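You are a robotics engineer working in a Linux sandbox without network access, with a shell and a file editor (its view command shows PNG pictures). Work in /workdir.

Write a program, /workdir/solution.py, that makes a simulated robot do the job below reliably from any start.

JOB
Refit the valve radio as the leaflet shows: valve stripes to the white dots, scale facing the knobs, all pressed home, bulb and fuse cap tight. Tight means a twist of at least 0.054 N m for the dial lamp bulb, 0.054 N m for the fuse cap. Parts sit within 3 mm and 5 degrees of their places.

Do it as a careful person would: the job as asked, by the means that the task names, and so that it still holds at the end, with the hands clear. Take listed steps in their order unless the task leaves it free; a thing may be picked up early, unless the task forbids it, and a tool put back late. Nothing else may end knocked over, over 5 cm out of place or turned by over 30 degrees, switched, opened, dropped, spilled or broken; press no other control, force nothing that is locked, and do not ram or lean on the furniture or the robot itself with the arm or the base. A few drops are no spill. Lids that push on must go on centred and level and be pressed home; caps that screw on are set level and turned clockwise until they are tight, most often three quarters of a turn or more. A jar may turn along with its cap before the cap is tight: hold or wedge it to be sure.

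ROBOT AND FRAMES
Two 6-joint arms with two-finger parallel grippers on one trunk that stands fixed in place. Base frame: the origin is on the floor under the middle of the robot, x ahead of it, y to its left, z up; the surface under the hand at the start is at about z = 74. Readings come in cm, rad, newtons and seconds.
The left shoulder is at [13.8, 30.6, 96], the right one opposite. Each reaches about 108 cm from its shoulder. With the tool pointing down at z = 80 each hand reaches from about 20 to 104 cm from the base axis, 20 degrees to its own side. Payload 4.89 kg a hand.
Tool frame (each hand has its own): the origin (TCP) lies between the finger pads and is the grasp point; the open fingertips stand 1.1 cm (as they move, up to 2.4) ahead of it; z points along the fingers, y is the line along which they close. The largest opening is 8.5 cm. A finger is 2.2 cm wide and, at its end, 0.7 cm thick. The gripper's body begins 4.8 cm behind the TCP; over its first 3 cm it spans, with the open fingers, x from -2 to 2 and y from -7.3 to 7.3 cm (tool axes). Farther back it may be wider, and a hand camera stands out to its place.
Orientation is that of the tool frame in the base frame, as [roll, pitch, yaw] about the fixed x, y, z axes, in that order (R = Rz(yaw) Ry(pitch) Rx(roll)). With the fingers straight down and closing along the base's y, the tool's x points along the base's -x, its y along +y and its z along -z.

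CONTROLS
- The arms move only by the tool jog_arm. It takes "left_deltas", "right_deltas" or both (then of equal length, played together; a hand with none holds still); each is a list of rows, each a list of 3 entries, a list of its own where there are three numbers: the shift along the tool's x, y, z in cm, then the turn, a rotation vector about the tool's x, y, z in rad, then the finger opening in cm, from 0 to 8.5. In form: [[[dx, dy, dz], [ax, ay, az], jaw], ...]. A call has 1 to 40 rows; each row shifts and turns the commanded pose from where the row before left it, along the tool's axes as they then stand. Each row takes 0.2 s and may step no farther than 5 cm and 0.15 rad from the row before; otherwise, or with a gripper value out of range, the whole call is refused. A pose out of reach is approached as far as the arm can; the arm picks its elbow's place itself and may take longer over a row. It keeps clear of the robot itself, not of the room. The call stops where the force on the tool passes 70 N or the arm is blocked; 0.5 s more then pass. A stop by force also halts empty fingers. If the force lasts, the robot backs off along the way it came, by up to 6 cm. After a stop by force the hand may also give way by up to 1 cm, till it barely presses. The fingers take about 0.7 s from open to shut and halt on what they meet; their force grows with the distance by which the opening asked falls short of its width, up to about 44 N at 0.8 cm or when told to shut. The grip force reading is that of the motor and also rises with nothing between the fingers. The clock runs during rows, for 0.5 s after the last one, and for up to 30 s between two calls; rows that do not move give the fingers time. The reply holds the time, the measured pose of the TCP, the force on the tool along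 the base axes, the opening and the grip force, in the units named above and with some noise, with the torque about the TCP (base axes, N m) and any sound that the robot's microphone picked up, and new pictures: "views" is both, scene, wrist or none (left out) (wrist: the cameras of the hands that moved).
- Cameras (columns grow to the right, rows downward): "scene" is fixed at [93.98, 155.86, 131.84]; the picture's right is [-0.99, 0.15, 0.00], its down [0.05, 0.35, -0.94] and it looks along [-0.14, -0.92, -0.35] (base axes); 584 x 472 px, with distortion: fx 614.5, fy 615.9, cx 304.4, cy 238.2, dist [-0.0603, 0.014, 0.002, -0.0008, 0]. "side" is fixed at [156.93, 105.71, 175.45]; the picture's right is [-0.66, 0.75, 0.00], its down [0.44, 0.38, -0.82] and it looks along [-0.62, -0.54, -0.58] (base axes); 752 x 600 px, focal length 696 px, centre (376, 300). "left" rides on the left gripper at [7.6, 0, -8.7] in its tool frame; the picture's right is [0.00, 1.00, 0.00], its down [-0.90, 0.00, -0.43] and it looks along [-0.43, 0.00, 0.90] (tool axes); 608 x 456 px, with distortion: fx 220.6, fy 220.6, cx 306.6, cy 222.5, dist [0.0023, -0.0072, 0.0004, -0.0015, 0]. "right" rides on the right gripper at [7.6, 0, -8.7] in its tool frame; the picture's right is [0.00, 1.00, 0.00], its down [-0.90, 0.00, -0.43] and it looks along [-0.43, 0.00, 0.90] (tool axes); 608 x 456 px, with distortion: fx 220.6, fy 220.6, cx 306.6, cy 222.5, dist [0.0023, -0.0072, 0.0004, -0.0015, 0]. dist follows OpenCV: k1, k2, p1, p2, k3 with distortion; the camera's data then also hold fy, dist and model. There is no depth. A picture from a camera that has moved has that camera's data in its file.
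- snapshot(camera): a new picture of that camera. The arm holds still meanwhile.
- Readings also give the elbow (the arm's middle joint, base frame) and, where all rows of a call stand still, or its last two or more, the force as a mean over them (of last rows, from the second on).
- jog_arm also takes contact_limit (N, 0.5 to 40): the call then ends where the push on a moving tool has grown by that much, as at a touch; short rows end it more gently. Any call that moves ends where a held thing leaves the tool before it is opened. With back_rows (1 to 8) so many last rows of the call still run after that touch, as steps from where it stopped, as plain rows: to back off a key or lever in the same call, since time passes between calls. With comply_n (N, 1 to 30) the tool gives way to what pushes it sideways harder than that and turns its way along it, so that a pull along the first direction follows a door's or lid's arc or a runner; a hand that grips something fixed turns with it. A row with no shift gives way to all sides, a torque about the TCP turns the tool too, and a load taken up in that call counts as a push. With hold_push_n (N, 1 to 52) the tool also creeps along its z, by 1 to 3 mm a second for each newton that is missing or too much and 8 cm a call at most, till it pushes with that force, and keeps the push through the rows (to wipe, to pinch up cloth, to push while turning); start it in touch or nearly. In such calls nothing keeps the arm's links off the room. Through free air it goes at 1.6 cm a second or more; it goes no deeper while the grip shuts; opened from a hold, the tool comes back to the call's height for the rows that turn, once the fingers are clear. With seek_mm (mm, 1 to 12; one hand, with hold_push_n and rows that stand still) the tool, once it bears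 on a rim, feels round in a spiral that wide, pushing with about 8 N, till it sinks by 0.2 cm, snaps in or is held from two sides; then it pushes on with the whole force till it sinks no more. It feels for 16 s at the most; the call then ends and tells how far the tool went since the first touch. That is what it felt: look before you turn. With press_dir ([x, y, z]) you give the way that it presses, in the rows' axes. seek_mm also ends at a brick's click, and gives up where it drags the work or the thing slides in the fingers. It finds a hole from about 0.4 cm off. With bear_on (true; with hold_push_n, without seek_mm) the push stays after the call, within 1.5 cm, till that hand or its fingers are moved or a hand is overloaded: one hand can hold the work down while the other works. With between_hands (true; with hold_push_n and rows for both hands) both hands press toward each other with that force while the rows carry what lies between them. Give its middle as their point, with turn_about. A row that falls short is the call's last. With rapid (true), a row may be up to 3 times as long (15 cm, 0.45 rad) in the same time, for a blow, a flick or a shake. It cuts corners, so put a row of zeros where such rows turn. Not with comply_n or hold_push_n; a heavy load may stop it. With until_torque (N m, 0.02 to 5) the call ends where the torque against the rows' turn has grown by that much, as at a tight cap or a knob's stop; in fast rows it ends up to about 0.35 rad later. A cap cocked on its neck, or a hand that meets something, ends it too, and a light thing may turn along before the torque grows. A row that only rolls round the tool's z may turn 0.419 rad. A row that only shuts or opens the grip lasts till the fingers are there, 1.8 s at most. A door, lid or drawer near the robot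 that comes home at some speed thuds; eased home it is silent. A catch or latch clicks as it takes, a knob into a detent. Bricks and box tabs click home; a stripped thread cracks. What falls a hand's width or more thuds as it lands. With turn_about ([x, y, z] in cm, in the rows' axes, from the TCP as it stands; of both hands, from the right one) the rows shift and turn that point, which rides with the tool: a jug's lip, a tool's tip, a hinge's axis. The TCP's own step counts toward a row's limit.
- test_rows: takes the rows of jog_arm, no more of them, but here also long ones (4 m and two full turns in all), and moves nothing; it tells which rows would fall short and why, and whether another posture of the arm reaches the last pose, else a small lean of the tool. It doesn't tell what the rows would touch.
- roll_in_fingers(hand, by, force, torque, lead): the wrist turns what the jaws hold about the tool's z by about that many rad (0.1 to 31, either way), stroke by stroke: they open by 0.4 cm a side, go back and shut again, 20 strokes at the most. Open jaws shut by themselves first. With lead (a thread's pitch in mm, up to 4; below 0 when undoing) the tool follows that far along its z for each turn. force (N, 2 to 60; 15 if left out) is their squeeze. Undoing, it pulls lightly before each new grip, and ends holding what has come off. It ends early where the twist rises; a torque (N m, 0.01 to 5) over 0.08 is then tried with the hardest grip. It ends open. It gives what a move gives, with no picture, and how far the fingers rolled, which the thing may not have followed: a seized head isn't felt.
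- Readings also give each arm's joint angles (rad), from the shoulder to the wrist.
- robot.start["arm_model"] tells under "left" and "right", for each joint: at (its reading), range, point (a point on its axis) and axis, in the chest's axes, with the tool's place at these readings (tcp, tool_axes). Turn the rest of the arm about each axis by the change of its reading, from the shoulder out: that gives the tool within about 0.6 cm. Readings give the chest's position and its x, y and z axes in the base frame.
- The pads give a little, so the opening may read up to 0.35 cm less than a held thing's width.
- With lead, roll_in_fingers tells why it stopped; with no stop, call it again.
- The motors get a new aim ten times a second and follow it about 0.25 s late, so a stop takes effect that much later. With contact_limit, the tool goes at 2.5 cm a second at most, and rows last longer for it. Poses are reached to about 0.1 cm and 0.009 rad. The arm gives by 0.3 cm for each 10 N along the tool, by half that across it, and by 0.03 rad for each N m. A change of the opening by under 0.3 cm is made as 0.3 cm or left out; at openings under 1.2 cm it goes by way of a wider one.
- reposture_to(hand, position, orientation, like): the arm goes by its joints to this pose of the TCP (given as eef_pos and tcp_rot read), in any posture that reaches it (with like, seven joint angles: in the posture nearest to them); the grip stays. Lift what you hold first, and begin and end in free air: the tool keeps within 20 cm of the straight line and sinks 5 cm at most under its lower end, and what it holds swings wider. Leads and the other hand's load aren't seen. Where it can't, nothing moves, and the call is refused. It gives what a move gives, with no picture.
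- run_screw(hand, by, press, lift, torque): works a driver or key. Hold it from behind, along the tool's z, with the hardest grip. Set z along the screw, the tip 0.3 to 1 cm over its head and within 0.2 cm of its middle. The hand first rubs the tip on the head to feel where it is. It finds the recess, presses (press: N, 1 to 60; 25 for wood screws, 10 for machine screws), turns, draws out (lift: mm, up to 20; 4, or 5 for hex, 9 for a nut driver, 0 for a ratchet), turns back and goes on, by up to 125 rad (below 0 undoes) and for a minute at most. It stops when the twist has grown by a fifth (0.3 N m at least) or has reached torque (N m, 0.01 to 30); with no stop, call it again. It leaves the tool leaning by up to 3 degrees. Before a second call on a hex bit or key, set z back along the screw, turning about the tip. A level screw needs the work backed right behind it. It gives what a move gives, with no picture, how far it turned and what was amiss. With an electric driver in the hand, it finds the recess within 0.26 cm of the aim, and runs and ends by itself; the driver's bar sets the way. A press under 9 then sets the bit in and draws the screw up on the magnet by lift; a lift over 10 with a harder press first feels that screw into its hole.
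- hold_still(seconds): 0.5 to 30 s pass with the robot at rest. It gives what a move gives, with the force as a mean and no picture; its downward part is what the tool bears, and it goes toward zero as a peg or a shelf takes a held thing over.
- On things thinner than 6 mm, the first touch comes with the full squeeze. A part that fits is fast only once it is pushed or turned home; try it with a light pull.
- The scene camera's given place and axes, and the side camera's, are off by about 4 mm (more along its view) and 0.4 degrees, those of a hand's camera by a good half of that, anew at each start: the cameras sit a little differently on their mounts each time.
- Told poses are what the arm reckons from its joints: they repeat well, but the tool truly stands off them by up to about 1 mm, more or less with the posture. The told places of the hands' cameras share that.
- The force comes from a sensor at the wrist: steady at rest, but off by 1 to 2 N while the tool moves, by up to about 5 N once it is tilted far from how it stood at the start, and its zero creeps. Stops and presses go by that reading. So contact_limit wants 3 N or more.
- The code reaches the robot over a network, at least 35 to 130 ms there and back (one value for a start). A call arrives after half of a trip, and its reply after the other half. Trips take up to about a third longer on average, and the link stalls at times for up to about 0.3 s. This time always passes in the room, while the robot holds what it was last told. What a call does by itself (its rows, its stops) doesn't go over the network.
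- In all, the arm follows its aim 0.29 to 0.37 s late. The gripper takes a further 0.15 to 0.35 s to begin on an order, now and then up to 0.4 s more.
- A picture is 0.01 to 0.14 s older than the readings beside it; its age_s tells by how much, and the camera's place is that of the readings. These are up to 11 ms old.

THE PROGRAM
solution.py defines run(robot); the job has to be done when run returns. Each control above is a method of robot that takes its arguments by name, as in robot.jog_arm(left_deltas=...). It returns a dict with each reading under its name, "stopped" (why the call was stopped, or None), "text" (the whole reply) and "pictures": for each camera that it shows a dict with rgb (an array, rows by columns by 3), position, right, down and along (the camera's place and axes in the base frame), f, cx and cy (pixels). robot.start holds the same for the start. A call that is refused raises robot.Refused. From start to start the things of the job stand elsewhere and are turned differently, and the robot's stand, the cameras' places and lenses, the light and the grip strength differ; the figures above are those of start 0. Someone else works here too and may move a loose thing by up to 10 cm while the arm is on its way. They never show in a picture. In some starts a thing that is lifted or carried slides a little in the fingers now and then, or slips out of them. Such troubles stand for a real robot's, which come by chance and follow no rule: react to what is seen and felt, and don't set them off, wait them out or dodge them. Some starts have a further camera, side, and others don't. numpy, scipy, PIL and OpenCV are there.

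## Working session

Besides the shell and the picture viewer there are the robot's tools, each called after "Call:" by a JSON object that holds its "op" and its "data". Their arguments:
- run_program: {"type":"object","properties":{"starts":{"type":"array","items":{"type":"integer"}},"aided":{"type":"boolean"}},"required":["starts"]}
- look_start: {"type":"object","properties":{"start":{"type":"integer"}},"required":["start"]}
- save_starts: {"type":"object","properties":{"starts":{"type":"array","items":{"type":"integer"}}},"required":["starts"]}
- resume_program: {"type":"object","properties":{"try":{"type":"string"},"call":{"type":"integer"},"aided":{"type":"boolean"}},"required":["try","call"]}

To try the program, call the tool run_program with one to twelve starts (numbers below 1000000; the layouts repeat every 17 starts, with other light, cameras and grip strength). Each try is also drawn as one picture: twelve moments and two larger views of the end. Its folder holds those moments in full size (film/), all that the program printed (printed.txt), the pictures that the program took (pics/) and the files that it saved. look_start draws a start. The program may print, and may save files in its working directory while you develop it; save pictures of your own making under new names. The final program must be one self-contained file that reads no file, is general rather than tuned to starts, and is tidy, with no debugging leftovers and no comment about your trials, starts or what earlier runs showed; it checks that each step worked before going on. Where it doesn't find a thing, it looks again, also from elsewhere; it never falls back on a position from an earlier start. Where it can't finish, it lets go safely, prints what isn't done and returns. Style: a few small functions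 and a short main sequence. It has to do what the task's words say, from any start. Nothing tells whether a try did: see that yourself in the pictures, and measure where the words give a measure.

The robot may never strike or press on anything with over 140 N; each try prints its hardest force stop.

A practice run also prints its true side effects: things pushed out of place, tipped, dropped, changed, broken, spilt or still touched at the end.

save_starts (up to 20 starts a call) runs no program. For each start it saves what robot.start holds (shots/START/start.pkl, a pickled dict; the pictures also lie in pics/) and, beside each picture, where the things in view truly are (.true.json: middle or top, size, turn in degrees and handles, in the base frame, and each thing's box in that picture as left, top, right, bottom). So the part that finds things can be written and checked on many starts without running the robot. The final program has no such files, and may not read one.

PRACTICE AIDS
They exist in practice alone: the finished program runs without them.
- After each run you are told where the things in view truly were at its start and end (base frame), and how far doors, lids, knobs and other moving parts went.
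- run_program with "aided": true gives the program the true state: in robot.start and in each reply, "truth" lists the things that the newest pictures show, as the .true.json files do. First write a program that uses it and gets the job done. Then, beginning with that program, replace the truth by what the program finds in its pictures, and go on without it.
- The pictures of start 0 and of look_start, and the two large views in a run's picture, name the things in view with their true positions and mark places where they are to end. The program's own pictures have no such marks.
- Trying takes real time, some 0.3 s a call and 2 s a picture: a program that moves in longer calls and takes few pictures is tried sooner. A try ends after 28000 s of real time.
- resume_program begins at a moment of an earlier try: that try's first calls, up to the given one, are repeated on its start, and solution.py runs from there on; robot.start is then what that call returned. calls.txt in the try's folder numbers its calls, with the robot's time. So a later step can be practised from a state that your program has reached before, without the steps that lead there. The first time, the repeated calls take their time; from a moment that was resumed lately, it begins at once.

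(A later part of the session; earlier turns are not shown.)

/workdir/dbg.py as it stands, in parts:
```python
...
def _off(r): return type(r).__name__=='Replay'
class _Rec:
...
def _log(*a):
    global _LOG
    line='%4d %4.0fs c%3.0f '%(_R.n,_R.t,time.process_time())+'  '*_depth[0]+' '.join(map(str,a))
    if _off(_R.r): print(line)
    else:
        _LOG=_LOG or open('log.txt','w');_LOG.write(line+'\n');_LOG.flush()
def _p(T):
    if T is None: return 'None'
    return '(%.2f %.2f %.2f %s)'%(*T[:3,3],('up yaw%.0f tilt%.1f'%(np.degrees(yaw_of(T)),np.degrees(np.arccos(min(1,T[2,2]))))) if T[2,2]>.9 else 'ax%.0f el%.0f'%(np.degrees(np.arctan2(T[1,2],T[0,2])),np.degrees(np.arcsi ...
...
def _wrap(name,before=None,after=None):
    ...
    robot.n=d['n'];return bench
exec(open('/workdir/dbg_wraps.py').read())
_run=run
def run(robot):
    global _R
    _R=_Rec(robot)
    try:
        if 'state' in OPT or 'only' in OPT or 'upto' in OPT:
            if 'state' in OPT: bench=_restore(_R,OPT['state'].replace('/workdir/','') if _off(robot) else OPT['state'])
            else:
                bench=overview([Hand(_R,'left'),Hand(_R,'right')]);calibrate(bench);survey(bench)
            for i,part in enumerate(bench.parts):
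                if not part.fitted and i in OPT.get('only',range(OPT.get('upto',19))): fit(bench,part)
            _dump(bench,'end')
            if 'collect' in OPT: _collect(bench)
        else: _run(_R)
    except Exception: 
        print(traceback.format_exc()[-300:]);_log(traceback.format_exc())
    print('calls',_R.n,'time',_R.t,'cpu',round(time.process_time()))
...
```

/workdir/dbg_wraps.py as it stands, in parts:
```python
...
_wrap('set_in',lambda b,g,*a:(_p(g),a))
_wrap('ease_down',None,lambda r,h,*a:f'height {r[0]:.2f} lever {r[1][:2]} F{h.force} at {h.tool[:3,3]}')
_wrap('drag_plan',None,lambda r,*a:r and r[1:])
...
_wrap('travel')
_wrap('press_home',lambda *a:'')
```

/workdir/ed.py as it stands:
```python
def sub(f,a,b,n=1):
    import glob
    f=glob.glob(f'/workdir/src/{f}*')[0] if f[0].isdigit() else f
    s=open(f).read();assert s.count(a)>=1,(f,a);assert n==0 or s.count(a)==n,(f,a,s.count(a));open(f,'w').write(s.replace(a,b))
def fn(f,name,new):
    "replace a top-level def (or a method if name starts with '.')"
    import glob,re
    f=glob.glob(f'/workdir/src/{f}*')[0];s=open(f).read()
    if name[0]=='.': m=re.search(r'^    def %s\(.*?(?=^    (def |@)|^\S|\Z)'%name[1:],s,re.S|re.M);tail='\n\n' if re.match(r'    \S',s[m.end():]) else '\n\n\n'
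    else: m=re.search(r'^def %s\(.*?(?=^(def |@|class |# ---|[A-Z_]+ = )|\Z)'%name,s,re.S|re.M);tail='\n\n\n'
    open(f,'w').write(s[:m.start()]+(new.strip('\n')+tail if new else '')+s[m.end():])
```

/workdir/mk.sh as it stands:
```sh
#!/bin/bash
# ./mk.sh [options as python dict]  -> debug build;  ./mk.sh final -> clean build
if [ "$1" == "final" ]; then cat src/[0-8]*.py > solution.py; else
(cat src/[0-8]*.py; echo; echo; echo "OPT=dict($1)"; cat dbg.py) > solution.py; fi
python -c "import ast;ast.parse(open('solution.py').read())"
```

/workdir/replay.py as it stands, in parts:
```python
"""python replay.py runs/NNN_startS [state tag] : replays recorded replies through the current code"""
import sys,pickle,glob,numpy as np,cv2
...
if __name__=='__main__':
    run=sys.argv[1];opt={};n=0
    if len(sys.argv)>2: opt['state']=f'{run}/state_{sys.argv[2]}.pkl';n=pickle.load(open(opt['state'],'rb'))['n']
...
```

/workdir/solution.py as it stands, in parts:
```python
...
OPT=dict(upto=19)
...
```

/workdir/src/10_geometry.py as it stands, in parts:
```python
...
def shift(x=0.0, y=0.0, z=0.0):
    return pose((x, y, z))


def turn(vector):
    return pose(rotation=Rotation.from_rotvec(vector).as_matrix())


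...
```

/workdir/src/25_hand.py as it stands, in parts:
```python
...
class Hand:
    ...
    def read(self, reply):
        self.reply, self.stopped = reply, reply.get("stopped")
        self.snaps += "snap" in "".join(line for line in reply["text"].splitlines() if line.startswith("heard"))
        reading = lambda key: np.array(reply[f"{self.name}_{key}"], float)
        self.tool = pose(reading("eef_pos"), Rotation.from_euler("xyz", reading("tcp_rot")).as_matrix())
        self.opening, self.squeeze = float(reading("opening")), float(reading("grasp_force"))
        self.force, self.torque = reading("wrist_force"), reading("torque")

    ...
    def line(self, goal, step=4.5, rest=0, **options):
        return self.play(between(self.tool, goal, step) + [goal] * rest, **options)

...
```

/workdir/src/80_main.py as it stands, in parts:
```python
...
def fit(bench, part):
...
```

```bash
cd /workdir && cat > e1.py <<'E'
from ed import *
sub('dbg.py','''            for i,part in enumerate(bench.parts):
                if not part.fitted and i in OPT.get('only',range(OPT.get('upto',19))): fit(bench,part)
''','''            only=OPT.get('only',range(OPT.get('upto',19)))
            if isinstance(only,dict): only=only.get(int((OPT.get('dir') or os.getcwd()).split('start')[-1].split('_')[0]),range(19))
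            failed=[]
            for i,part in enumerate(bench.parts):
                if not part.fitted and i in only:
                    _troubles[0]=0
                    try: fit(bench,part)
                    except (Trouble,_GiveUp) as e: failed.append(part.name);_log('GAVE UP',part.name,e)
            print('failed',failed)
            bench.hand.line(shift(z=max(0.0, 100 - bench.hand.tool[2, 3])) @ bench.hand.tool)
''')
sub('dbg.py',"_run=run\n","""_run=run
class _GiveUp(Exception): pass
_troubles=[0];_recover=recover
def recover(*a,**k):
    _troubles[0]+=1
    try: _recover(*a,**k)
    finally:
        if _troubles[0]>=OPT.get('troubles',99): raise _GiveUp()
""")
sub('replay.py',"run=sys.argv[1];opt={};n=0","run=sys.argv[1];opt=eval(open(run+'/opt.txt').read());opt['dir']=run;n=0")
sub('dbg.py',"    _R=_Rec(robot)\n","    _R=_Rec(robot)\n    if not _off(robot): open('opt.txt','w').write(repr(OPT))\n")
sub('dbg_wraps.py',"_wrap('press_home',lambda *a:'')","""_wrap('press_home',lambda *a:'')
_wrap('stripe_roll',None,lambda r,v,T,*a:r if r is None else '%.0f -> %s'%(np.degrees(r),_p(T@turn(Z*r))))
_wrap('pin_roll',None,lambda r,v,k,T,*a:r if r is None else '%.0f -> %s'%(np.degrees(r),_p(T@turn(Z*r))))""")
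sub('dbg_wraps.py',"lever {r[1][:2]} F{h.force} at","lever {r[1][:2]} at")
E
python e1.py; ./mk.sh "troubles=2,only={12:[4,5],9:[4,5],2:[6,7],3:[8,9,11],4:[10,12],8:[13,15],11:[13,14,15],14:[11,12,16,17,18]}"
```

```text
(no output)
```

Call:
{"op": "run_program", "data": {"starts": [12,9,2,3,4,8,11,14], "aided": true}}

```text
start 12: the program ran to its end; ended at 327 s after 141 calls; force stops 0; side effects: none; picture: runs/028_start12/film.png
truly, at the start (base frame, cm): radio chassis middle [73.4, 28.5, 78.8], turned -135.0 degrees; mains fuse middle [41.6, 16.6, 76.4], turned -132.0 degrees; tuning scale middle [41.2, 8.7, 81.2], turned 138.0 degrees; rectifier valve middle [102.2, 40.1, 75.5], turned -172.0 degrees; output valve middle [107.4, 53.1, 75.5], turned -45.0 degrees; detector valve middle [82.9, 52.8, 78.7], turned 164.0 degrees; amplifier valve middle [97.2, 34.7, 75.4], turned 26.0 degrees; mixer valve middle [72.3, 57.0, 75.4], turned -141.0 degrees; square coil can middle [73.3, 49.0, 75.5], turned 46.0 degrees; square coil can middle [76.7, 66.0, 75.5], turned -137.0 degrees; smoothing capacitor middle [87.7, 57.3, 78.6], turned -45.0 degrees; voltage plug middle [92.3, 61.6, 76.8], turned -72.0 degrees; telescopic aerial middle [102.7, 51.1, 80.1], turned -45.0 degrees; round screening can middle [57.4, 9.6, 79.5], turned -132.0 degrees; round screening can middle [53.2, 4.9, 79.5], turned -132.0 degrees; control knob middle [52.7, 13.4, 77.1], turned -132.0 degrees
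truly, at the end (base frame, cm): radio chassis middle [73.4, 28.5, 78.8], turned -135.0 degrees; tuning scale middle [41.2, 8.7, 81.2], turned 138.0 degrees; rectifier valve middle [102.2, 40.1, 75.5], turned -172.0 degrees; output valve middle [107.4, 53.1, 75.5], turned -45.0 degrees; detector valve middle [82.9, 52.8, 78.7], turned 164.0 degrees; amplifier valve middle [97.2, 34.7, 75.4], turned 26.0 degrees; mixer valve middle [72.3, 57.0, 75.4], turned -141.0 degrees; square coil can middle [73.3, 49.0, 75.5], turned 46.0 degrees; square coil can middle [76.7, 66.0, 75.5], turned -137.0 degrees; smoothing capacitor middle [80.4, 28.2, 80.9], turned -45.0 degrees; voltage plug middle [92.3, 61.6, 76.8], turned -72.0 degrees; telescopic aerial middle [102.7, 51.1, 80.1], turned -45.0 degrees; round screening can middle [57.4, 9.6, 79.5], turned -132.0 degrees; round screening can middle [53.2, 4.9, 79.5], turned -132.0 degrees; control knob middle [52.7, 13.4, 77.1], turned -132.0 degrees; control knob middle [49.1, 9.3, 77.1], turned -132.0 degrees
failed []
calls 141 time 327.4 cpu 39

start 9: the program ran to its end; ended at 359 s after 154 calls; force stops 0; side effects: none; picture: runs/028_start9/film.png
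truly, at the start (base frame, cm): radio chassis middle [69.9, -32.9, 78.8], turned 94.0 degrees; mains fuse middle [40.8, -24.5, 76.4], turned -176.0 degrees; tuning scale middle [35.0, -30.0, 81.2], turned 94.0 degrees; rectifier valve middle [102.5, -41.5, 79.6], turned -90.0 degrees; output valve middle [110.6, -48.4, 75.5], turned -25.0 degrees; detector valve middle [85.5, -41.4, 75.4], turned -122.0 degrees; amplifier valve middle [102.8, -34.3, 78.7], turned 57.0 degrees; mixer valve middle [102.0, -53.7, 75.4], turned 101.0 degrees; square coil can middle [91.5, -12.3, 75.5], turned -35.0 degrees; square coil can middle [87.7, -49.6, 75.5], turned -106.0 degrees; smoothing capacitor middle [91.1, -42.8, 75.5], turned -117.0 degrees; voltage plug middle [89.5, -23.9, 75.0], turned 22.0 degrees; telescopic aerial middle [108.8, -41.5, 80.1], turned -90.0 degrees; round screening can middle [47.2, -40.6, 79.5], turned -176.0 degrees; round screening can middle [41.0, -41.1, 79.5], turned -176.0 degrees; control knob middle [46.5, -34.6, 77.1], turned -176.0 degrees
truly, at the end (base frame, cm): radio chassis middle [69.9, -32.9, 78.8], turned 94.0 degrees; mains fuse middle [40.8, -24.5, 76.4], turned -176.0 degrees; tuning scale middle [35.0, -30.0, 81.2], turned 94.0 degrees; rectifier valve middle [102.5, -41.5, 79.6], turned -90.0 degrees; output valve middle [110.6, -48.4, 75.5], turned -25.0 degrees; detector valve middle [85.5, -41.3, 75.4], turned -125.0 degrees; amplifier valve middle [102.8, -34.3, 78.7], turned 57.0 degrees; mixer valve middle [102.0, -53.7, 75.4], turned 101.0 degrees; square coil can middle [91.5, -12.3, 75.5], turned -35.0 degrees; square coil can middle [87.7, -49.6, 75.5], turned -106.0 degrees; smoothing capacitor middle [91.1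, -42.6, 75.5], turned -27.0 degrees; voltage plug middle [89.5, -23.9, 75.0], turned 22.0 degrees; telescopic aerial middle [108.8, -41.5, 80.1], turned -90.0 degrees; round screening can middle [47.2, -40.6, 79.5], turned -176.0 degrees; round screening can middle [41.0, -41.1, 79.5], turned -176.0 degrees; control knob middle [46.5, -34.6, 77.1], turned -176.0 degrees
capacitor: the fingers can't get at it; trying again
capacitor: the fingers can't get at it; trying again
failed ['capacitor']
calls 154 time 359.3 cpu 39

start 2: the program ran to its end; ended at 348 s after 219 calls; force stops 0; side effects: none; picture: runs/028_start2/film.png
truly, at the start (base frame, cm): radio chassis middle [73.4, 28.5, 78.8], turned -135.0 degrees; mains fuse middle [40.5, 15.7, 76.4], turned -140.0 degrees; tuning scale middle [38.9, 7.9, 81.2], turned 130.0 degrees; rectifier valve middle [98.3, 46.7, 79.6], turned -45.0 degrees; output valve middle [68.8, 56.1, 75.5], turned -23.0 degrees; detector valve middle [72.5, 50.3, 75.4], turned 98.0 degrees; amplifier valve middle [88.8, 71.7, 75.4], turned -156.0 degrees; mixer valve middle [95.2, 36.7, 75.4], turned 144.0 degrees; square coil can middle [92.1, 61.7, 78.5], turned -45.0 degrees; square coil can middle [77.9, 67.6, 75.5], turned 109.0 degrees; smoothing capacitor middle [108.1, 46.1, 75.5], turned -3.0 degrees; voltage plug middle [69.7, 44.3, 75.0], turned -61.0 degrees; telescopic aerial middle [102.7, 51.1, 80.1], turned -45.0 degrees; round screening can middle [55.0, 6.3, 79.5], turned -140.0 degrees; round screening can middle [50.2, 2.3, 79.5], turned -140.0 degrees; control knob middle [51.0, 10.8, 77.1], turned -140.0 degrees
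truly, at the end (base frame, cm): radio chassis middle [73.4, 28.5, 78.8], turned -135.0 degrees; tuning scale middle [38.9, 7.9, 81.2], turned 130.0 degrees; rectifier valve middle [98.3, 46.7, 79.6], turned -45.0 degrees; output valve middle [77.1, 33.9, 81.5], turned -45.0 degrees; detector valve middle [72.5, 29.3, 81.0], turned -46.0 degrees; amplifier valve middle [88.8, 71.7, 75.4], turned -156.0 degrees; mixer valve middle [95.2, 36.7, 75.4], turned 143.0 degrees; square coil can middle [92.1, 61.7, 78.5], turned -45.0 degrees; square coil can middle [77.9, 67.6, 75.5], turned 109.0 degrees; smoothing capacitor middle [108.1, 46.1, 75.5], turned -3.0 degrees; voltage plug middle [69.7, 44.3, 75.0], turned -61.0 degrees; telescopic aerial middle [102.7, 51.1, 80.1], turned -45.0 degrees; round screening can middle [55.0, 6.3, 79.5], turned -140.0 degrees; round screening can middle [50.2, 2.3, 79.5], turned -140.0 degrees; control knob middle [51.0, 10.8, 77.1], turned -140.0 degrees; control knob middle [46.8, 7.3, 77.1], turned -140.0 degrees
failed []
calls 219 time 347.6 cpu 42

start 3: the program ran to its end; ended at 34 s after 24 calls; force stops 0; side effects: none; picture: runs/028_start3/film.png
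truly, at the start (base frame, cm): radio chassis middle [76.9, 32.0, 78.8], turned -135.0 degrees; mains fuse middle [48.7, 20.8, 76.4], turned -139.0 degrees; tuning scale middle [47.3, 13.0, 81.2], turned 131.0 degrees; rectifier valve middle [100.8, 38.8, 75.5], turned 158.0 degrees; output valve middle [76.8, 54.6, 75.5], turned 45.0 degrees; detector valve middle [82.8, 73.2, 75.4], turned 100.0 degrees; amplifier valve middle [65.4, 54.9, 75.4], turned 56.0 degrees; mixer valve middle [69.1, 46.2, 75.4], turned 26.0 degrees; square coil can middle [96.1, 66.3, 78.5], turned -46.0 degrees; square coil can middle [107.2, 47.2, 75.5], turned 46.0 degrees; smoothing capacitor middle [70.0, 57.6, 75.5], turned 14.0 degrees; voltage plug middle [78.3, 67.4, 75.0], turned 25.0 degrees; telescopic aerial middle [106.5, 55.5, 80.1], turned -46.0 degrees; round screening can middle [63.4, 11.7, 79.5], turned -139.0 degrees; round screening can middle [58.7, 7.6, 79.5], turned -139.0 degrees; control knob middle [59.3, 16.1, 77.1], turned -139.0 degrees
truly, at the end (base frame, cm): radio chassis middle [76.9, 32.0, 78.8], turned -135.0 degrees; mains fuse middle [48.7, 20.8, 76.4], turned -139.0 degrees; tuning scale middle [47.3, 13.0, 81.2], turned 131.0 degrees; rectifier valve middle [100.8, 38.8, 75.5], turned 158.0 degrees; output valve middle [76.8, 54.6, 75.5], turned 45.0 degrees; detector valve middle [82.8, 73.2, 75.4], turned 100.0 degrees; amplifier valve middle [65.4, 54.9, 75.4], turned 56.0 degrees; mixer valve middle [69.1, 46.2, 75.4], turned 26.0 degrees; square coil can middle [96.1, 66.3, 78.5], turned -46.0 degrees; square coil can middle [107.2, 47.2, 75.5], turned 46.0 degrees; smoothing capacitor middle [70.0, 57.6, 75.5], turned 14.0 degrees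; voltage plug middle [78.3, 67.4, 75.0], turned 25.0 degrees; telescopic aerial middle [106.5, 55.5, 80.1], turned -46.0 degrees; round screening can middle [63.4, 11.7, 79.5], turned -139.0 degrees; round screening can middle [58.7, 7.6, 79.5], turned -139.0 degrees; control knob middle [59.3, 16.1, 77.1], turned -139.0 degrees
R,'right')]);calibrate(bench);survey(bench)
  File "solution.py", line 1752, in g
    try: r=f(*a,**k)
           ~^^^^^^^^
  File "solution.py", line 1233, in overview
    raise Trouble("the radio and its trays are not all in sight")
<run_path>.Trouble: the radio and its trays are not all in sight

calls 24 time 34.1 cpu 9

start 4: the program ran to its end; ended at 508 s after 375 calls; force stops 0; side effects: none; picture: runs/028_start4/film.png
truly, at the start (base frame, cm): radio chassis middle [73.7, 29.3, 78.8], turned 38.0 degrees; mains fuse middle [42.6, 14.9, 76.4], turned -131.0 degrees; tuning scale middle [42.4, 6.9, 81.2], turned 139.0 degrees; rectifier valve middle [104.3, 42.8, 75.5], turned -165.0 degrees; output valve middle [90.3, 70.5, 75.5], turned 136.0 degrees; detector valve middle [88.5, 47.5, 78.7], turned -45.0 degrees; amplifier valve middle [69.1, 56.8, 75.4], turned 104.0 degrees; mixer valve middle [107.3, 48.1, 75.4], turned 117.0 degrees; square coil can middle [97.4, 37.8, 75.5], turned -129.0 degrees; square coil can middle [62.4, 47.4, 75.5], turned 12.0 degrees; smoothing capacitor middle [72.9, 46.1, 75.6], turned 103.0 degrees; voltage plug middle [74.3, 63.8, 75.4], turned 21.0 degrees; telescopic aerial middle [102.7, 51.1, 80.1], turned -45.0 degrees; round screening can middle [58.5, 8.1, 79.5], turned -131.0 degrees; round screening can middle [54.5, 3.4, 79.5], turned -131.0 degrees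; control knob middle [53.8, 11.9, 77.1], turned -131.0 degrees
truly, at the end (base frame, cm): radio chassis middle [73.7, 29.3, 78.8], turned 38.0 degrees; mains fuse middle [42.6, 14.9, 76.4], turned -131.0 degrees; tuning scale middle [42.4, 6.9, 81.2], turned 139.0 degrees; rectifier valve middle [104.3, 42.8, 75.5], turned -165.0 degrees; output valve middle [90.3, 70.5, 75.5], turned 136.0 degrees; detector valve middle [88.5, 47.5, 78.7], turned -45.0 degrees; amplifier valve middle [79.6, 32.3, 81.0], turned 127.0 degrees; mixer valve middle [107.3, 48.1, 75.4], turned 117.0 degrees; square coil can middle [97.4, 37.8, 75.5], turned -129.0 degrees; square coil can middle [62.4, 47.4, 75.5], turned 12.0 degrees; smoothing capacitor middle [72.9, 46.1, 75.6], turned 103.0 degrees; voltage plug middle [74.3, 63.8, 75.4], turned 21.0 degrees; telescopic aerial middle [102.7, 51.1, 80.1], turned -45.0 degrees; round screening can middle [58.5, 8.1, 79.5], turned -131.0 degrees; round screening can middle [79.6, 32.3, 82.0], turned -133.0 degrees; control knob middle [53.8, 11.9, 77.1], turned -131.0 degrees
failed []
calls 375 time 508.2 cpu 45

start 8: the program ran to its end; ended at 460 s after 219 calls; force stops 0; side effects: none; picture: runs/028_start8/film.png
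truly, at the start (base frame, cm): radio chassis middle [73.4, 28.5, 78.8], turned -135.0 degrees; mains fuse middle [45.3, 11.6, 76.4], turned -149.0 degrees; tuning scale middle [42.6, 4.1, 81.2], turned 121.0 degrees; rectifier valve middle [74.5, 64.1, 75.5], turned -138.0 degrees; output valve middle [67.7, 47.7, 75.5], turned 72.0 degrees; detector valve middle [88.5, 47.6, 78.7], turned -45.0 degrees; amplifier valve middle [108.1, 44.9, 75.4], turned 64.0 degrees; mixer valve middle [102.3, 58.0, 75.4], turned 49.0 degrees; square coil can middle [73.0, 53.7, 75.5], turned -170.0 degrees; square coil can middle [97.4, 32.3, 75.5], turned 55.0 degrees; smoothing capacitor middle [101.4, 36.6, 75.5], turned -18.0 degrees; voltage plug middle [66.1, 53.0, 75.0], turned 109.0 degrees; telescopic aerial middle [102.7, 51.2, 80.1], turned -45.0 degrees; round screening can middle [58.3, 0.3, 79.5], turned -149.0 degrees; round screening can middle [53.0, -3.0, 79.5], turned -149.0 degrees; control knob middle [55.0, 5.3, 77.1], turned -149.0 degrees
truly, at the end (base frame, cm): radio chassis middle [73.3, 28.5, 78.8], turned -135.0 degrees; mains fuse middle [77.5, 44.1, 80.4], turned -120.0 degrees; tuning scale middle [42.6, 4.1, 81.2], turned 121.0 degrees; rectifier valve middle [74.5, 64.1, 75.5], turned -138.0 degrees; output valve middle [67.7, 47.7, 75.5], turned 72.0 degrees; detector valve middle [88.5, 47.6, 78.7], turned -45.0 degrees; amplifier valve middle [108.1, 44.9, 75.4], turned 64.0 degrees; mixer valve middle [102.3, 58.0, 75.4], turned 49.0 degrees; square coil can middle [73.0, 53.7, 75.5], turned -170.0 degrees; square coil can middle [97.4, 32.3, 75.5], turned 55.0 degrees; smoothing capacitor middle [101.4, 36.6, 75.5], turned -18.0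 degrees; voltage plug middle [66.1, 53.0, 75.0], turned 109.0 degrees; telescopic aerial middle [102.7, 51.2, 80.1], turned -45.0 degrees; round screening can middle [58.3, 0.3, 79.5], turned -149.0 degrees; round screening can middle [53.0, -3.0, 79.5], turned -149.0 degrees; control knob middle [55.0, 5.3, 77.1], turned -149.0 degrees
fuse cap: it did not get tight; trying again
fuse cap: it does not show clearly; trying again
failed ['fuse cap']
calls 219 time 459.8 cpu 73

start 11: the program ran to its end; ended at 561 s after 326 calls; force stops 0; side effects: none; picture: runs/028_start11/film.png
truly, at the start (base frame, cm): radio chassis middle [70.5, 24.3, 78.8], turned -58.0 degrees; mains fuse middle [46.8, 11.5, 76.4], turned -132.0 degrees; tuning scale middle [46.4, 3.6, 81.2], turned 138.0 degrees; rectifier valve middle [111.0, 42.5, 75.5], turned -166.0 degrees; output valve middle [87.5, 37.0, 75.5], turned 22.0 degrees; detector valve middle [93.6, 33.7, 75.4], turned -98.0 degrees; amplifier valve middle [92.5, 68.4, 75.4], turned 43.0 degrees; mixer valve middle [103.8, 35.4, 75.4], turned 109.0 degrees; square coil can middle [104.8, 56.0, 75.5], turned 132.0 degrees; square coil can middle [97.1, 27.6, 75.5], turned 176.0 degrees; smoothing capacitor middle [83.6, 40.5, 75.5], turned 157.0 degrees; voltage plug middle [72.6, 50.3, 75.0], turned 117.0 degrees; telescopic aerial middle [106.3, 47.6, 80.1], turned -45.0 degrees; round screening can middle [62.6, 4.4, 79.5], turned -132.0 degrees; round screening can middle [58.5, -0.2, 79.5], turned -132.0 degrees; control knob middle [58.0, 8.3, 77.1], turned -132.0 degrees
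truly, at the end (base frame, cm): radio chassis middle [78.1, 15.9, 78.8], turned -43.0 degrees; mains fuse middle [62.3, 19.6, 80.4], turned -111.0 degrees; tuning scale middle [46.4, 3.6, 81.2], turned 138.0 degrees; rectifier valve middle [111.0, 42.5, 75.5], turned -166.0 degrees; output valve middle [87.5, 37.0, 75.5], turned 22.0 degrees; detector valve middle [93.6, 33.7, 75.4], turned -98.0 degrees; amplifier valve middle [92.5, 68.4, 75.4], turned 43.0 degrees; mixer valve middle [103.8, 35.4, 75.4], turned 109.0 degrees; square coil can middle [104.8, 56.0, 75.5], turned 132.0 degrees; square coil can middle [97.1, 27.6, 75.5], turned 176.0 degrees; smoothing capacitor middle [83.6, 40.5, 75.5], turned 157.0 degrees; voltage plug middle [67.1, 15.1, 79.1], turned -133.0 degrees; telescopic aerial middle [106.3, 47.6, 80.1], turned -45.0 degrees; round screening can middle [62.6, 4.4, 79.5], turned -132.0 degrees; round screening can middle [58.5, -0.2, 79.5], turned -132.0 degrees; control knob middle [58.0, 8.3, 77.1], turned -132.0 degrees
plug: it slipped out of the fingers; trying again
fuse cap: it did not get tight; trying again
fuse cap: it did not go in; trying again
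failed ['fuse cap']
calls 326 time 561.0 cpu 53

start 14: the program ran to its end; ended at 476 s after 343 calls; force stops 0; side effects: none; picture: runs/028_start14/film.png
truly, at the start (base frame, cm): radio chassis middle [73.4, 28.5, 78.8], turned -135.0 degrees; mains fuse middle [40.4, 15.7, 76.4], turned -135.0 degrees; tuning scale middle [39.6, 7.7, 81.2], turned 135.0 degrees; rectifier valve middle [100.6, 39.8, 75.5], turned 33.0 degrees; output valve middle [102.0, 58.0, 75.5], turned 136.0 degrees; detector valve middle [74.2, 54.3, 75.4], turned -174.0 degrees; amplifier valve middle [81.5, 48.5, 75.4], turned 54.0 degrees; mixer valve middle [106.5, 45.7, 75.4], turned 111.0 degrees; square coil can middle [66.1, 52.4, 75.5], turned -64.0 degrees; square coil can middle [72.0, 47.1, 75.5], turned -134.0 degrees; smoothing capacitor middle [63.6, 46.6, 75.5], turned 84.0 degrees; voltage plug middle [96.0, 31.5, 75.0], turned 179.0 degrees; telescopic aerial middle [102.7, 51.1, 80.1], turned -45.0 degrees; round screening can middle [55.7, 7.8, 79.5], turned -135.0 degrees; round screening can middle [51.4, 3.3, 79.5], turned -135.0 degrees; control knob middle [51.3, 11.8, 77.1], turned -135.0 degrees
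truly, at the end (base frame, cm): radio chassis middle [73.4, 28.5, 78.8], turned -135.0 degrees; mains fuse middle [40.4, 15.7, 76.4], turned -135.0 degrees; tuning scale middle [39.6, 7.7, 81.2], turned 135.0 degrees; rectifier valve middle [100.6, 39.8, 75.5], turned 33.0 degrees; output valve middle [102.0, 58.0, 75.5], turned 136.0 degrees; detector valve middle [74.2, 54.3, 75.4], turned -174.0 degrees; amplifier valve middle [81.5, 48.5, 75.4], turned 54.0 degrees; mixer valve middle [106.5, 45.7, 75.4], turned 111.0 degrees; square coil can middle [66.1, 52.4, 75.5], turned -64.0 degrees; square coil can middle [72.0, 47.1, 75.5], turned -134.0 degrees; smoothing capacitor middle [63.6, 46.6, 75.5], turned 84.0 degrees; voltage plug middle [96.0, 31.5, 75.0], turned 179.0 degrees; telescopic aerial middle [102.7, 51.1, 80.1], turned -45.0 degrees; round screening can middle [67.9, 24.8, 82.0], turned -121.0 degrees; round screening can middle [63.3, 20.2, 82.0], turned -150.0 degrees; control knob middle [67.5, 34.3, 79.9], turned -120.0 degrees
failed []
calls 343 time 475.8 cpu 47
```

```bash
cd /workdir; cat > lg.sh <<'E'
#!/bin/bash
# lg.sh RUN START [pattern]: log from the first fit (or pattern) on
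sed -n "/${3:-fit #}/,\$p" runs/$(printf %03d $1)_start$2/log.txt | cut -c1-${W:-190} | sed 's/ c *[0-9]* / /'
E
chmod +x lg.sh; for s in 12 9 2; do echo == $s; ./lg.sh 28 $s; done; cat runs/028_start3/log.txt
```

```text
== 12
  53   81s fit #4 capacitor
  53   81s   inspect capacitor
  57  113s     Bench.find_parts -> capacitor (87.72 57.28 75.10 up yaw-135 tilt0.0) r0.91 err[ 0.02 -0.02  0.03] tyaw-45.0 ttilt0
  57  113s   inspect -> (87.72 57.28 75.10 up yaw-135 tilt0.0) roll_known False err[ 0.02 -0.02  0.03] tyaw-45.0 ttilt0
  57  113s   next_move -> 1335 options; tilt40 z4.8 x0.3 w3.06 sl0.7 c1.1 goal(88.57 47.55 75.10 up yaw165 tilt0.0) seat=False
  57  113s   pick tilt40 z4.8 x0.3 w3.06 sl0.7 c1.1 goal(88.57 47.55 75.10 up yaw165 tilt0.0)
  70  137s   pick -> open 3.04
  71  140s   measure_load 
  72  140s     pin_roll -> 1 -> (88.47 47.54 77.99 up yaw166 tilt0.6)
  72  140s   measure_load -> hold change [ 0.06 -0.04  0.03] [-0.41 -0.56  1.06] deck [0.   0.05 0.  ] err[ 0.09 -0.09  0.02] tyaw-105.0 ttilt0
  72  140s   next_move -> 1 options; tilt41 z4.8 x0.3 w3.04 sl0.7 c1.1 goal(80.49 28.21 77.35 up yaw-135 tilt0.0) seat=True
  73  144s   measure_load 
  74  144s     pin_roll -> 0 -> (80.56 28.19 80.12 up yaw-135 tilt0.2)
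  74  144s   measure_load -> hold change [0.03 0.02 0.01] [ 0.17 -0.21  0.1 ] deck [-0.02 -0.08  0.  ] err[0.06 0.1  0.05] tyaw-46.0 ttilt1
  74  144s   set_in ('(80.44 28.27 77.35 up yaw-135 tilt0.0)', (1.25, 1.65, 10, 18))
  89  162s         heard: snap
  90  162s     ease_down -> height -0.01 lever [-0.93  0.  ] at [80.2  28.11 82.1 ]
  92  166s fit #5 bulb
  92  166s   inspect bulb
  96  175s     Bench.find_parts -> bulb (63.44 46.35 74.62 ax-5 el0) r0.80 
  96  175s   inspect -> (63.44 46.35 74.62 ax-5 el0) roll_known True 
  96  175s   next_move -> 52 options; tilt60 z2.4 x2.1 w1.24 sl0.7 c2.1 goal(66.41 14.25 80.60 up yaw105 tilt0.0) seat=True
  96  175s   pick tilt60 z2.4 x2.1 w1.24 sl0.7 c2.1 goal(66.41 14.25 80.60 up yaw105 tilt0.0)
 109  195s   pick -> open 1.32
 110  200s   measure_load 
 111  200s   measure_load -> hold change [0. 0. 0.] [-0.01  0.05 -0.  ] deck [-0.06  0.02  0.  ] 
 111  200s   set_in ('(66.46 14.28 80.60 up yaw105 tilt0.0)', (0.8, 0.8, 2.5, 2.5))
 124  214s     ease_down -> height 0.25 lever [4.06 0.31] at [64.43 14.91 83.27]
 126  217s   screw_tight 
 140  326s   screw_tight -> ok
== 9
  53   80s fit #4 capacitor
  53   80s   inspect capacitor
  57  114s     Bench.find_parts -> capacitor (88.84 -47.02 75.53 ax62 el0) r0.85 err[-0.61 -1.1   0.03] tyaw-117.0 ttilt90
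  57  114s     pin_roll -> None
  57  114s   inspect -> (88.84 -47.02 75.53 ax62 el0) roll_known False err[-0.61 -1.1   0.03] tyaw-117.0 ttilt90
  57  114s   next_move -> 0 options; None seat=True
  57  114s   drag_plan -> (array([0.7 , 1.33, 0.  ]), array([0.7 , 1.33, 0.  ]))
  57  114s   drag 
  62  130s   inspect capacitor
  66  138s     Bench.find_parts -> capacitor (92.78 -39.48 75.53 ax-118 el0) r0.84 err[0.03 0.01 0.03] tyaw-27.0 ttilt90
  66  138s     pin_roll -> 150 -> (92.78 -39.48 75.53 ax-118 el0)
  66  138s   inspect -> (92.78 -39.48 75.53 ax-118 el0) roll_known True err[0.03 0.01 0.03] tyaw-27.0 ttilt90
  66  138s   next_move -> 0 options; None seat=True
  66  138s   drag_plan -> None
  66  138s   recover 
  67  141s   inspect capacitor
  71  150s     Bench.find_parts -> capacitor (92.71 -39.44 75.53 ax-117 el0) r0.85 err[0.01 0.02 0.03] tyaw-27.0 ttilt90
  71  150s     pin_roll -> 175 -> (92.71 -39.44 75.53 ax-117 el0)
  71  150s   inspect -> (92.71 -39.44 75.53 ax-117 el0) roll_known True err[0.01 0.02 0.03] tyaw-27.0 ttilt90
  71  150s   next_move -> 0 options; None seat=True
  71  150s   drag_plan -> None
  71  150s   recover 
  72  152s GAVE UP capacitor 
  72  152s fit #5 bulb
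  72  152s   inspect bulb
  76  160s     Bench.find_parts -> bulb (54.52 -40.66 74.62 ax142 el0) r0.82 
  76  160s   inspect -> (54.52 -40.66 74.62 ax142 el0) roll_known True 
  76  160s   next_move -> 32 options; tilt90 z1.4 x2.2 w1.24 sl0.7 c5.8 goal(53.57 -52.24 74.65 ax172 el0) seat=False
  76  160s   pick tilt90 z1.4 x2.2 w1.24 sl0.7 c5.8 goal(53.57 -52.24 74.65 ax172 el0)
  89  180s   pick -> open 1.32
  90  183s   measure_load 
  91  183s   measure_load -> hold change [-0.   -0.    0.01] [0.   0.02 0.  ] deck [-0.  0.  0.] 
  91  183s   set_in ('(53.57 -52.24 74.65 ax172 el0)', (1, 0.6, 2.2, 2.2))
 101  194s     ease_down -> height 0.04 lever [ 1.08 -1.35] at [ 52.18 -52.03  76.89]
 103  196s   inspect bulb
 107  203s     Bench.find_parts -> bulb (53.55 -52.27 74.69 ax166 el0) r0.74 
 107  203s   inspect -> (53.55 -52.27 74.69 ax166 el0) roll_known True 
 107  203s   next_move -> 59 options; tilt60 z2.4 x2.1 w1.24 sl0.7 c2.3 goal(63.64 -18.28 80.60 up yaw-71 tilt0.0) seat=True
 107  203s   pick tilt60 z2.4 x2.1 w1.24 sl0.7 c2.3 goal(63.64 -18.28 80.60 up yaw-71 tilt0.0)
 120  223s   pick -> open 1.32
 121  228s   measure_load 
 122  228s   measure_load -> hold change [ 0.01  0.01 -0.01] [ 0.07 -0.05 -0.  ] deck [ 0.07 -0.03  0.  ] 
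 122  228s   set_in ('(63.67 -18.21 80.60 up yaw-71 tilt0.0)', (0.8, 0.8, 2.5, 2.5))
 136  243s     ease_down -> height 0.18 lever [-3.14 -0.78] at [ 65.76 -18.87  83.21]
 138  247s   screw_tight 
 153  358s   screw_tight -> ok
== 2
  53   77s fit #6 detector
  53   77s   inspect detector
  57  116s     Bench.find_parts -> detector (75.85 48.89 75.49 ax158 el-2) r0.79 err[-0.01 -0.02 -0.02] tyaw98.0 ttilt92
  57  116s   inspect -> (75.85 48.89 75.49 ax158 el-2) roll_known False err[-0.01 -0.02 -0.02] tyaw98.0 ttilt92
  57  116s   next_move -> 49 options; tilt60 z4.8 x2.1 w2.64 sl0.4 c5.0 goal(83.18 52.80 75.10 up yaw15 tilt0.0) seat=False
  57  116s   pick tilt60 z4.8 x2.1 w2.64 sl0.4 c5.0 goal(83.18 52.80 75.10 up yaw15 tilt0.0)
  70  135s   pick -> open 2.7
  71  141s   measure_load 
  72  141s     stripe_roll -> None
  72  141s   measure_load -> hold change [-0.01  0.01  0.01] [ 0.45 -0.12  0.  ] deck [ 0. -0.  0.] err[-0.    0.04  0.05] tyaw106.0 ttilt1
  72  141s   set_in ('(83.23 52.77 75.10 up yaw15 tilt0.0)', (1.3, 1.7000000000000002, 3, 3))
  91  162s     ease_down -> height 0.07 lever [ 0.88 -0.59] at [83.16 54.86 79.94]
  93  165s   inspect detector
  97  172s     Bench.find_parts -> detector (83.21 52.71 75.17 up yaw15 tilt0.1) r0.80 err[0.01 0.   0.11] tyaw106.0 ttilt0
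  99  175s     stripe_roll -> None
 101  178s     stripe_roll -> 358 -> (83.20 52.71 75.17 up yaw13 tilt0.1)
 101  178s   inspect -> (83.20 52.71 75.17 up yaw13 tilt0.1) roll_known True err[-0.    0.01  0.11] tyaw106.0 ttilt0
 101  178s   next_move -> 932 options; tilt0 z6.0 x0.0 w2.64 sl0.7 c-0.1 goal(72.44 29.41 77.35 up yaw-135 tilt0.0) seat=True
 101  178s   pick tilt0 z6.0 x0.0 w2.64 sl0.7 c-0.1 goal(72.44 29.41 77.35 up yaw-135 tilt0.0)
 114  197s   pick -> open 2.7
 115  202s   measure_load 
 116  202s     stripe_roll -> 4 -> (72.40 29.37 80.10 up yaw-131 tilt0.6)
 116  202s   measure_load -> hold change [ 0.01  0.04 -0.01] [ 0.46 -0.04  4.  ] deck [0.02 0.01 0.  ] err[-0.02 -0.    0.04] tyaw-43.0 ttilt0
 116  202s   set_in ('(72.43 29.39 77.35 up yaw-135 tilt0.0)', (1.25, 1.65, 10, 27))
 130  217s         heard: snap
 131  218s     ease_down -> height 0.03 lever [-0.23  0.15] at [72.46 29.33 83.39]
 133  221s fit #7 output
 133  221s   inspect output
 137  230s     Bench.find_parts -> output (72.69 54.39 75.47 ax157 el0) r0.62 err[-0.01 -0.08 -0.03] tyaw-23.0 ttilt90
 137  230s   inspect -> (72.69 54.39 75.47 ax157 el0) roll_known False err[-0.01 -0.08 -0.03] tyaw-23.0 ttilt90
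 137  230s   next_move -> 370 options; tilt30 z6.3 x0.8 w2.94 sl0.7 c1.2 goal(83.17 52.78 75.10 up yaw165 tilt0.0) seat=False
 137  230s   pick tilt30 z6.3 x0.8 w2.94 sl0.7 c1.2 goal(83.17 52.78 75.10 up yaw165 tilt0.0)
 150  254s   pick -> open 2.96
 151  259s   measure_load 
 152  259s     stripe_roll -> None
 152  259s   measure_load -> hold change [-0.04 -0.03 -0.03] [-0.29  0.48 -0.  ] deck [-0.01 -0.01  0.  ] err[ 0.02 -0.03  0.01] tyaw-169.0 ttilt0
 152  259s   set_in ('(83.17 52.80 75.10 up yaw165 tilt0.0)', (1.3, 1.7000000000000002, 3, 3))
 172  281s     ease_down -> height 0.02 lever [ 2.86 -0.48] at [82.38 52.64 81.45]
 174  284s   inspect output
 178  292s     Bench.find_parts -> output (83.15 52.85 75.12 up yaw165 tilt0.3) r0.72 err[-0.04  0.03  0.04] tyaw-169.0 ttilt0
 180  294s     stripe_roll -> None
 182  298s     stripe_roll -> None
 184  302s     stripe_roll -> None
 186  305s     stripe_roll -> 296 -> (83.16 52.82 75.12 up yaw101 tilt0.3)
 186  305s   inspect -> (83.16 52.82 75.12 up yaw101 tilt0.3) roll_known True err[-0.03  0.    0.04] tyaw-169.0 ttilt0
 186  305s   next_move -> 1139 options; tilt0 z6.0 x0.0 w2.94 sl0.7 c0.0 goal(77.03 33.98 77.35 up yaw-135 tilt0.0) seat=True
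 186  305s   pick tilt0 z6.0 x0.0 w2.94 sl0.7 c0.0 goal(77.03 33.98 77.35 up yaw-135 tilt0.0)
 199  323s   pick -> open 2.85
 200  327s   measure_load 
 201  327s     stripe_roll -> 0 -> (76.94 34.08 80.14 up yaw-135 tilt0.4)
 201  327s   measure_load -> hold change [ 0.    0.   -0.03] [0.1  0.11 0.  ] deck [-0.    0.04  0.  ] err[ 0.01 -0.04  0.07] tyaw-46.0 ttilt0
 201  327s   set_in ('(77.05 33.96 77.35 up yaw-135 tilt0.0)', (1.25, 1.65, 10, 27))
 215  342s         heard: snap
 216  343s     ease_down -> height 0.00 lever [0.5  0.08] at [77.06 33.94 83.36]
   0    0s c  0 overview 
  12   14s c  4   Bench.find_fixtures -> {'deck': [1.03, 0.69], 'rack': [0.52, 0.79], 'tray': [0.53, 0.58]}
  24   34s c  9   Bench.find_fixtures -> {'deck': [1.02, 0.62], 'rack': [0.49, 0.7], 'tray': [0.55, 0.51]}
  24   34s c  9   !! overview the radio and its trays are not all in sight
  24   34s c  9 Traceback (most recent call last):
  File "solution.py", line 1799, in run
    bench=overview([Hand(_R,'left'),Hand(_R,'right')]);calibrate(bench);survey(bench)
  File "solution.py", line 1752, in g
    try: r=f(*a,**k)
           ~^^^^^^^^
  File "solution.py", line 1233, in overview
    raise Trouble("the radio and its trays are not all in sight")
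<run_path>.Trouble: the radio and its trays are not all in sight
```

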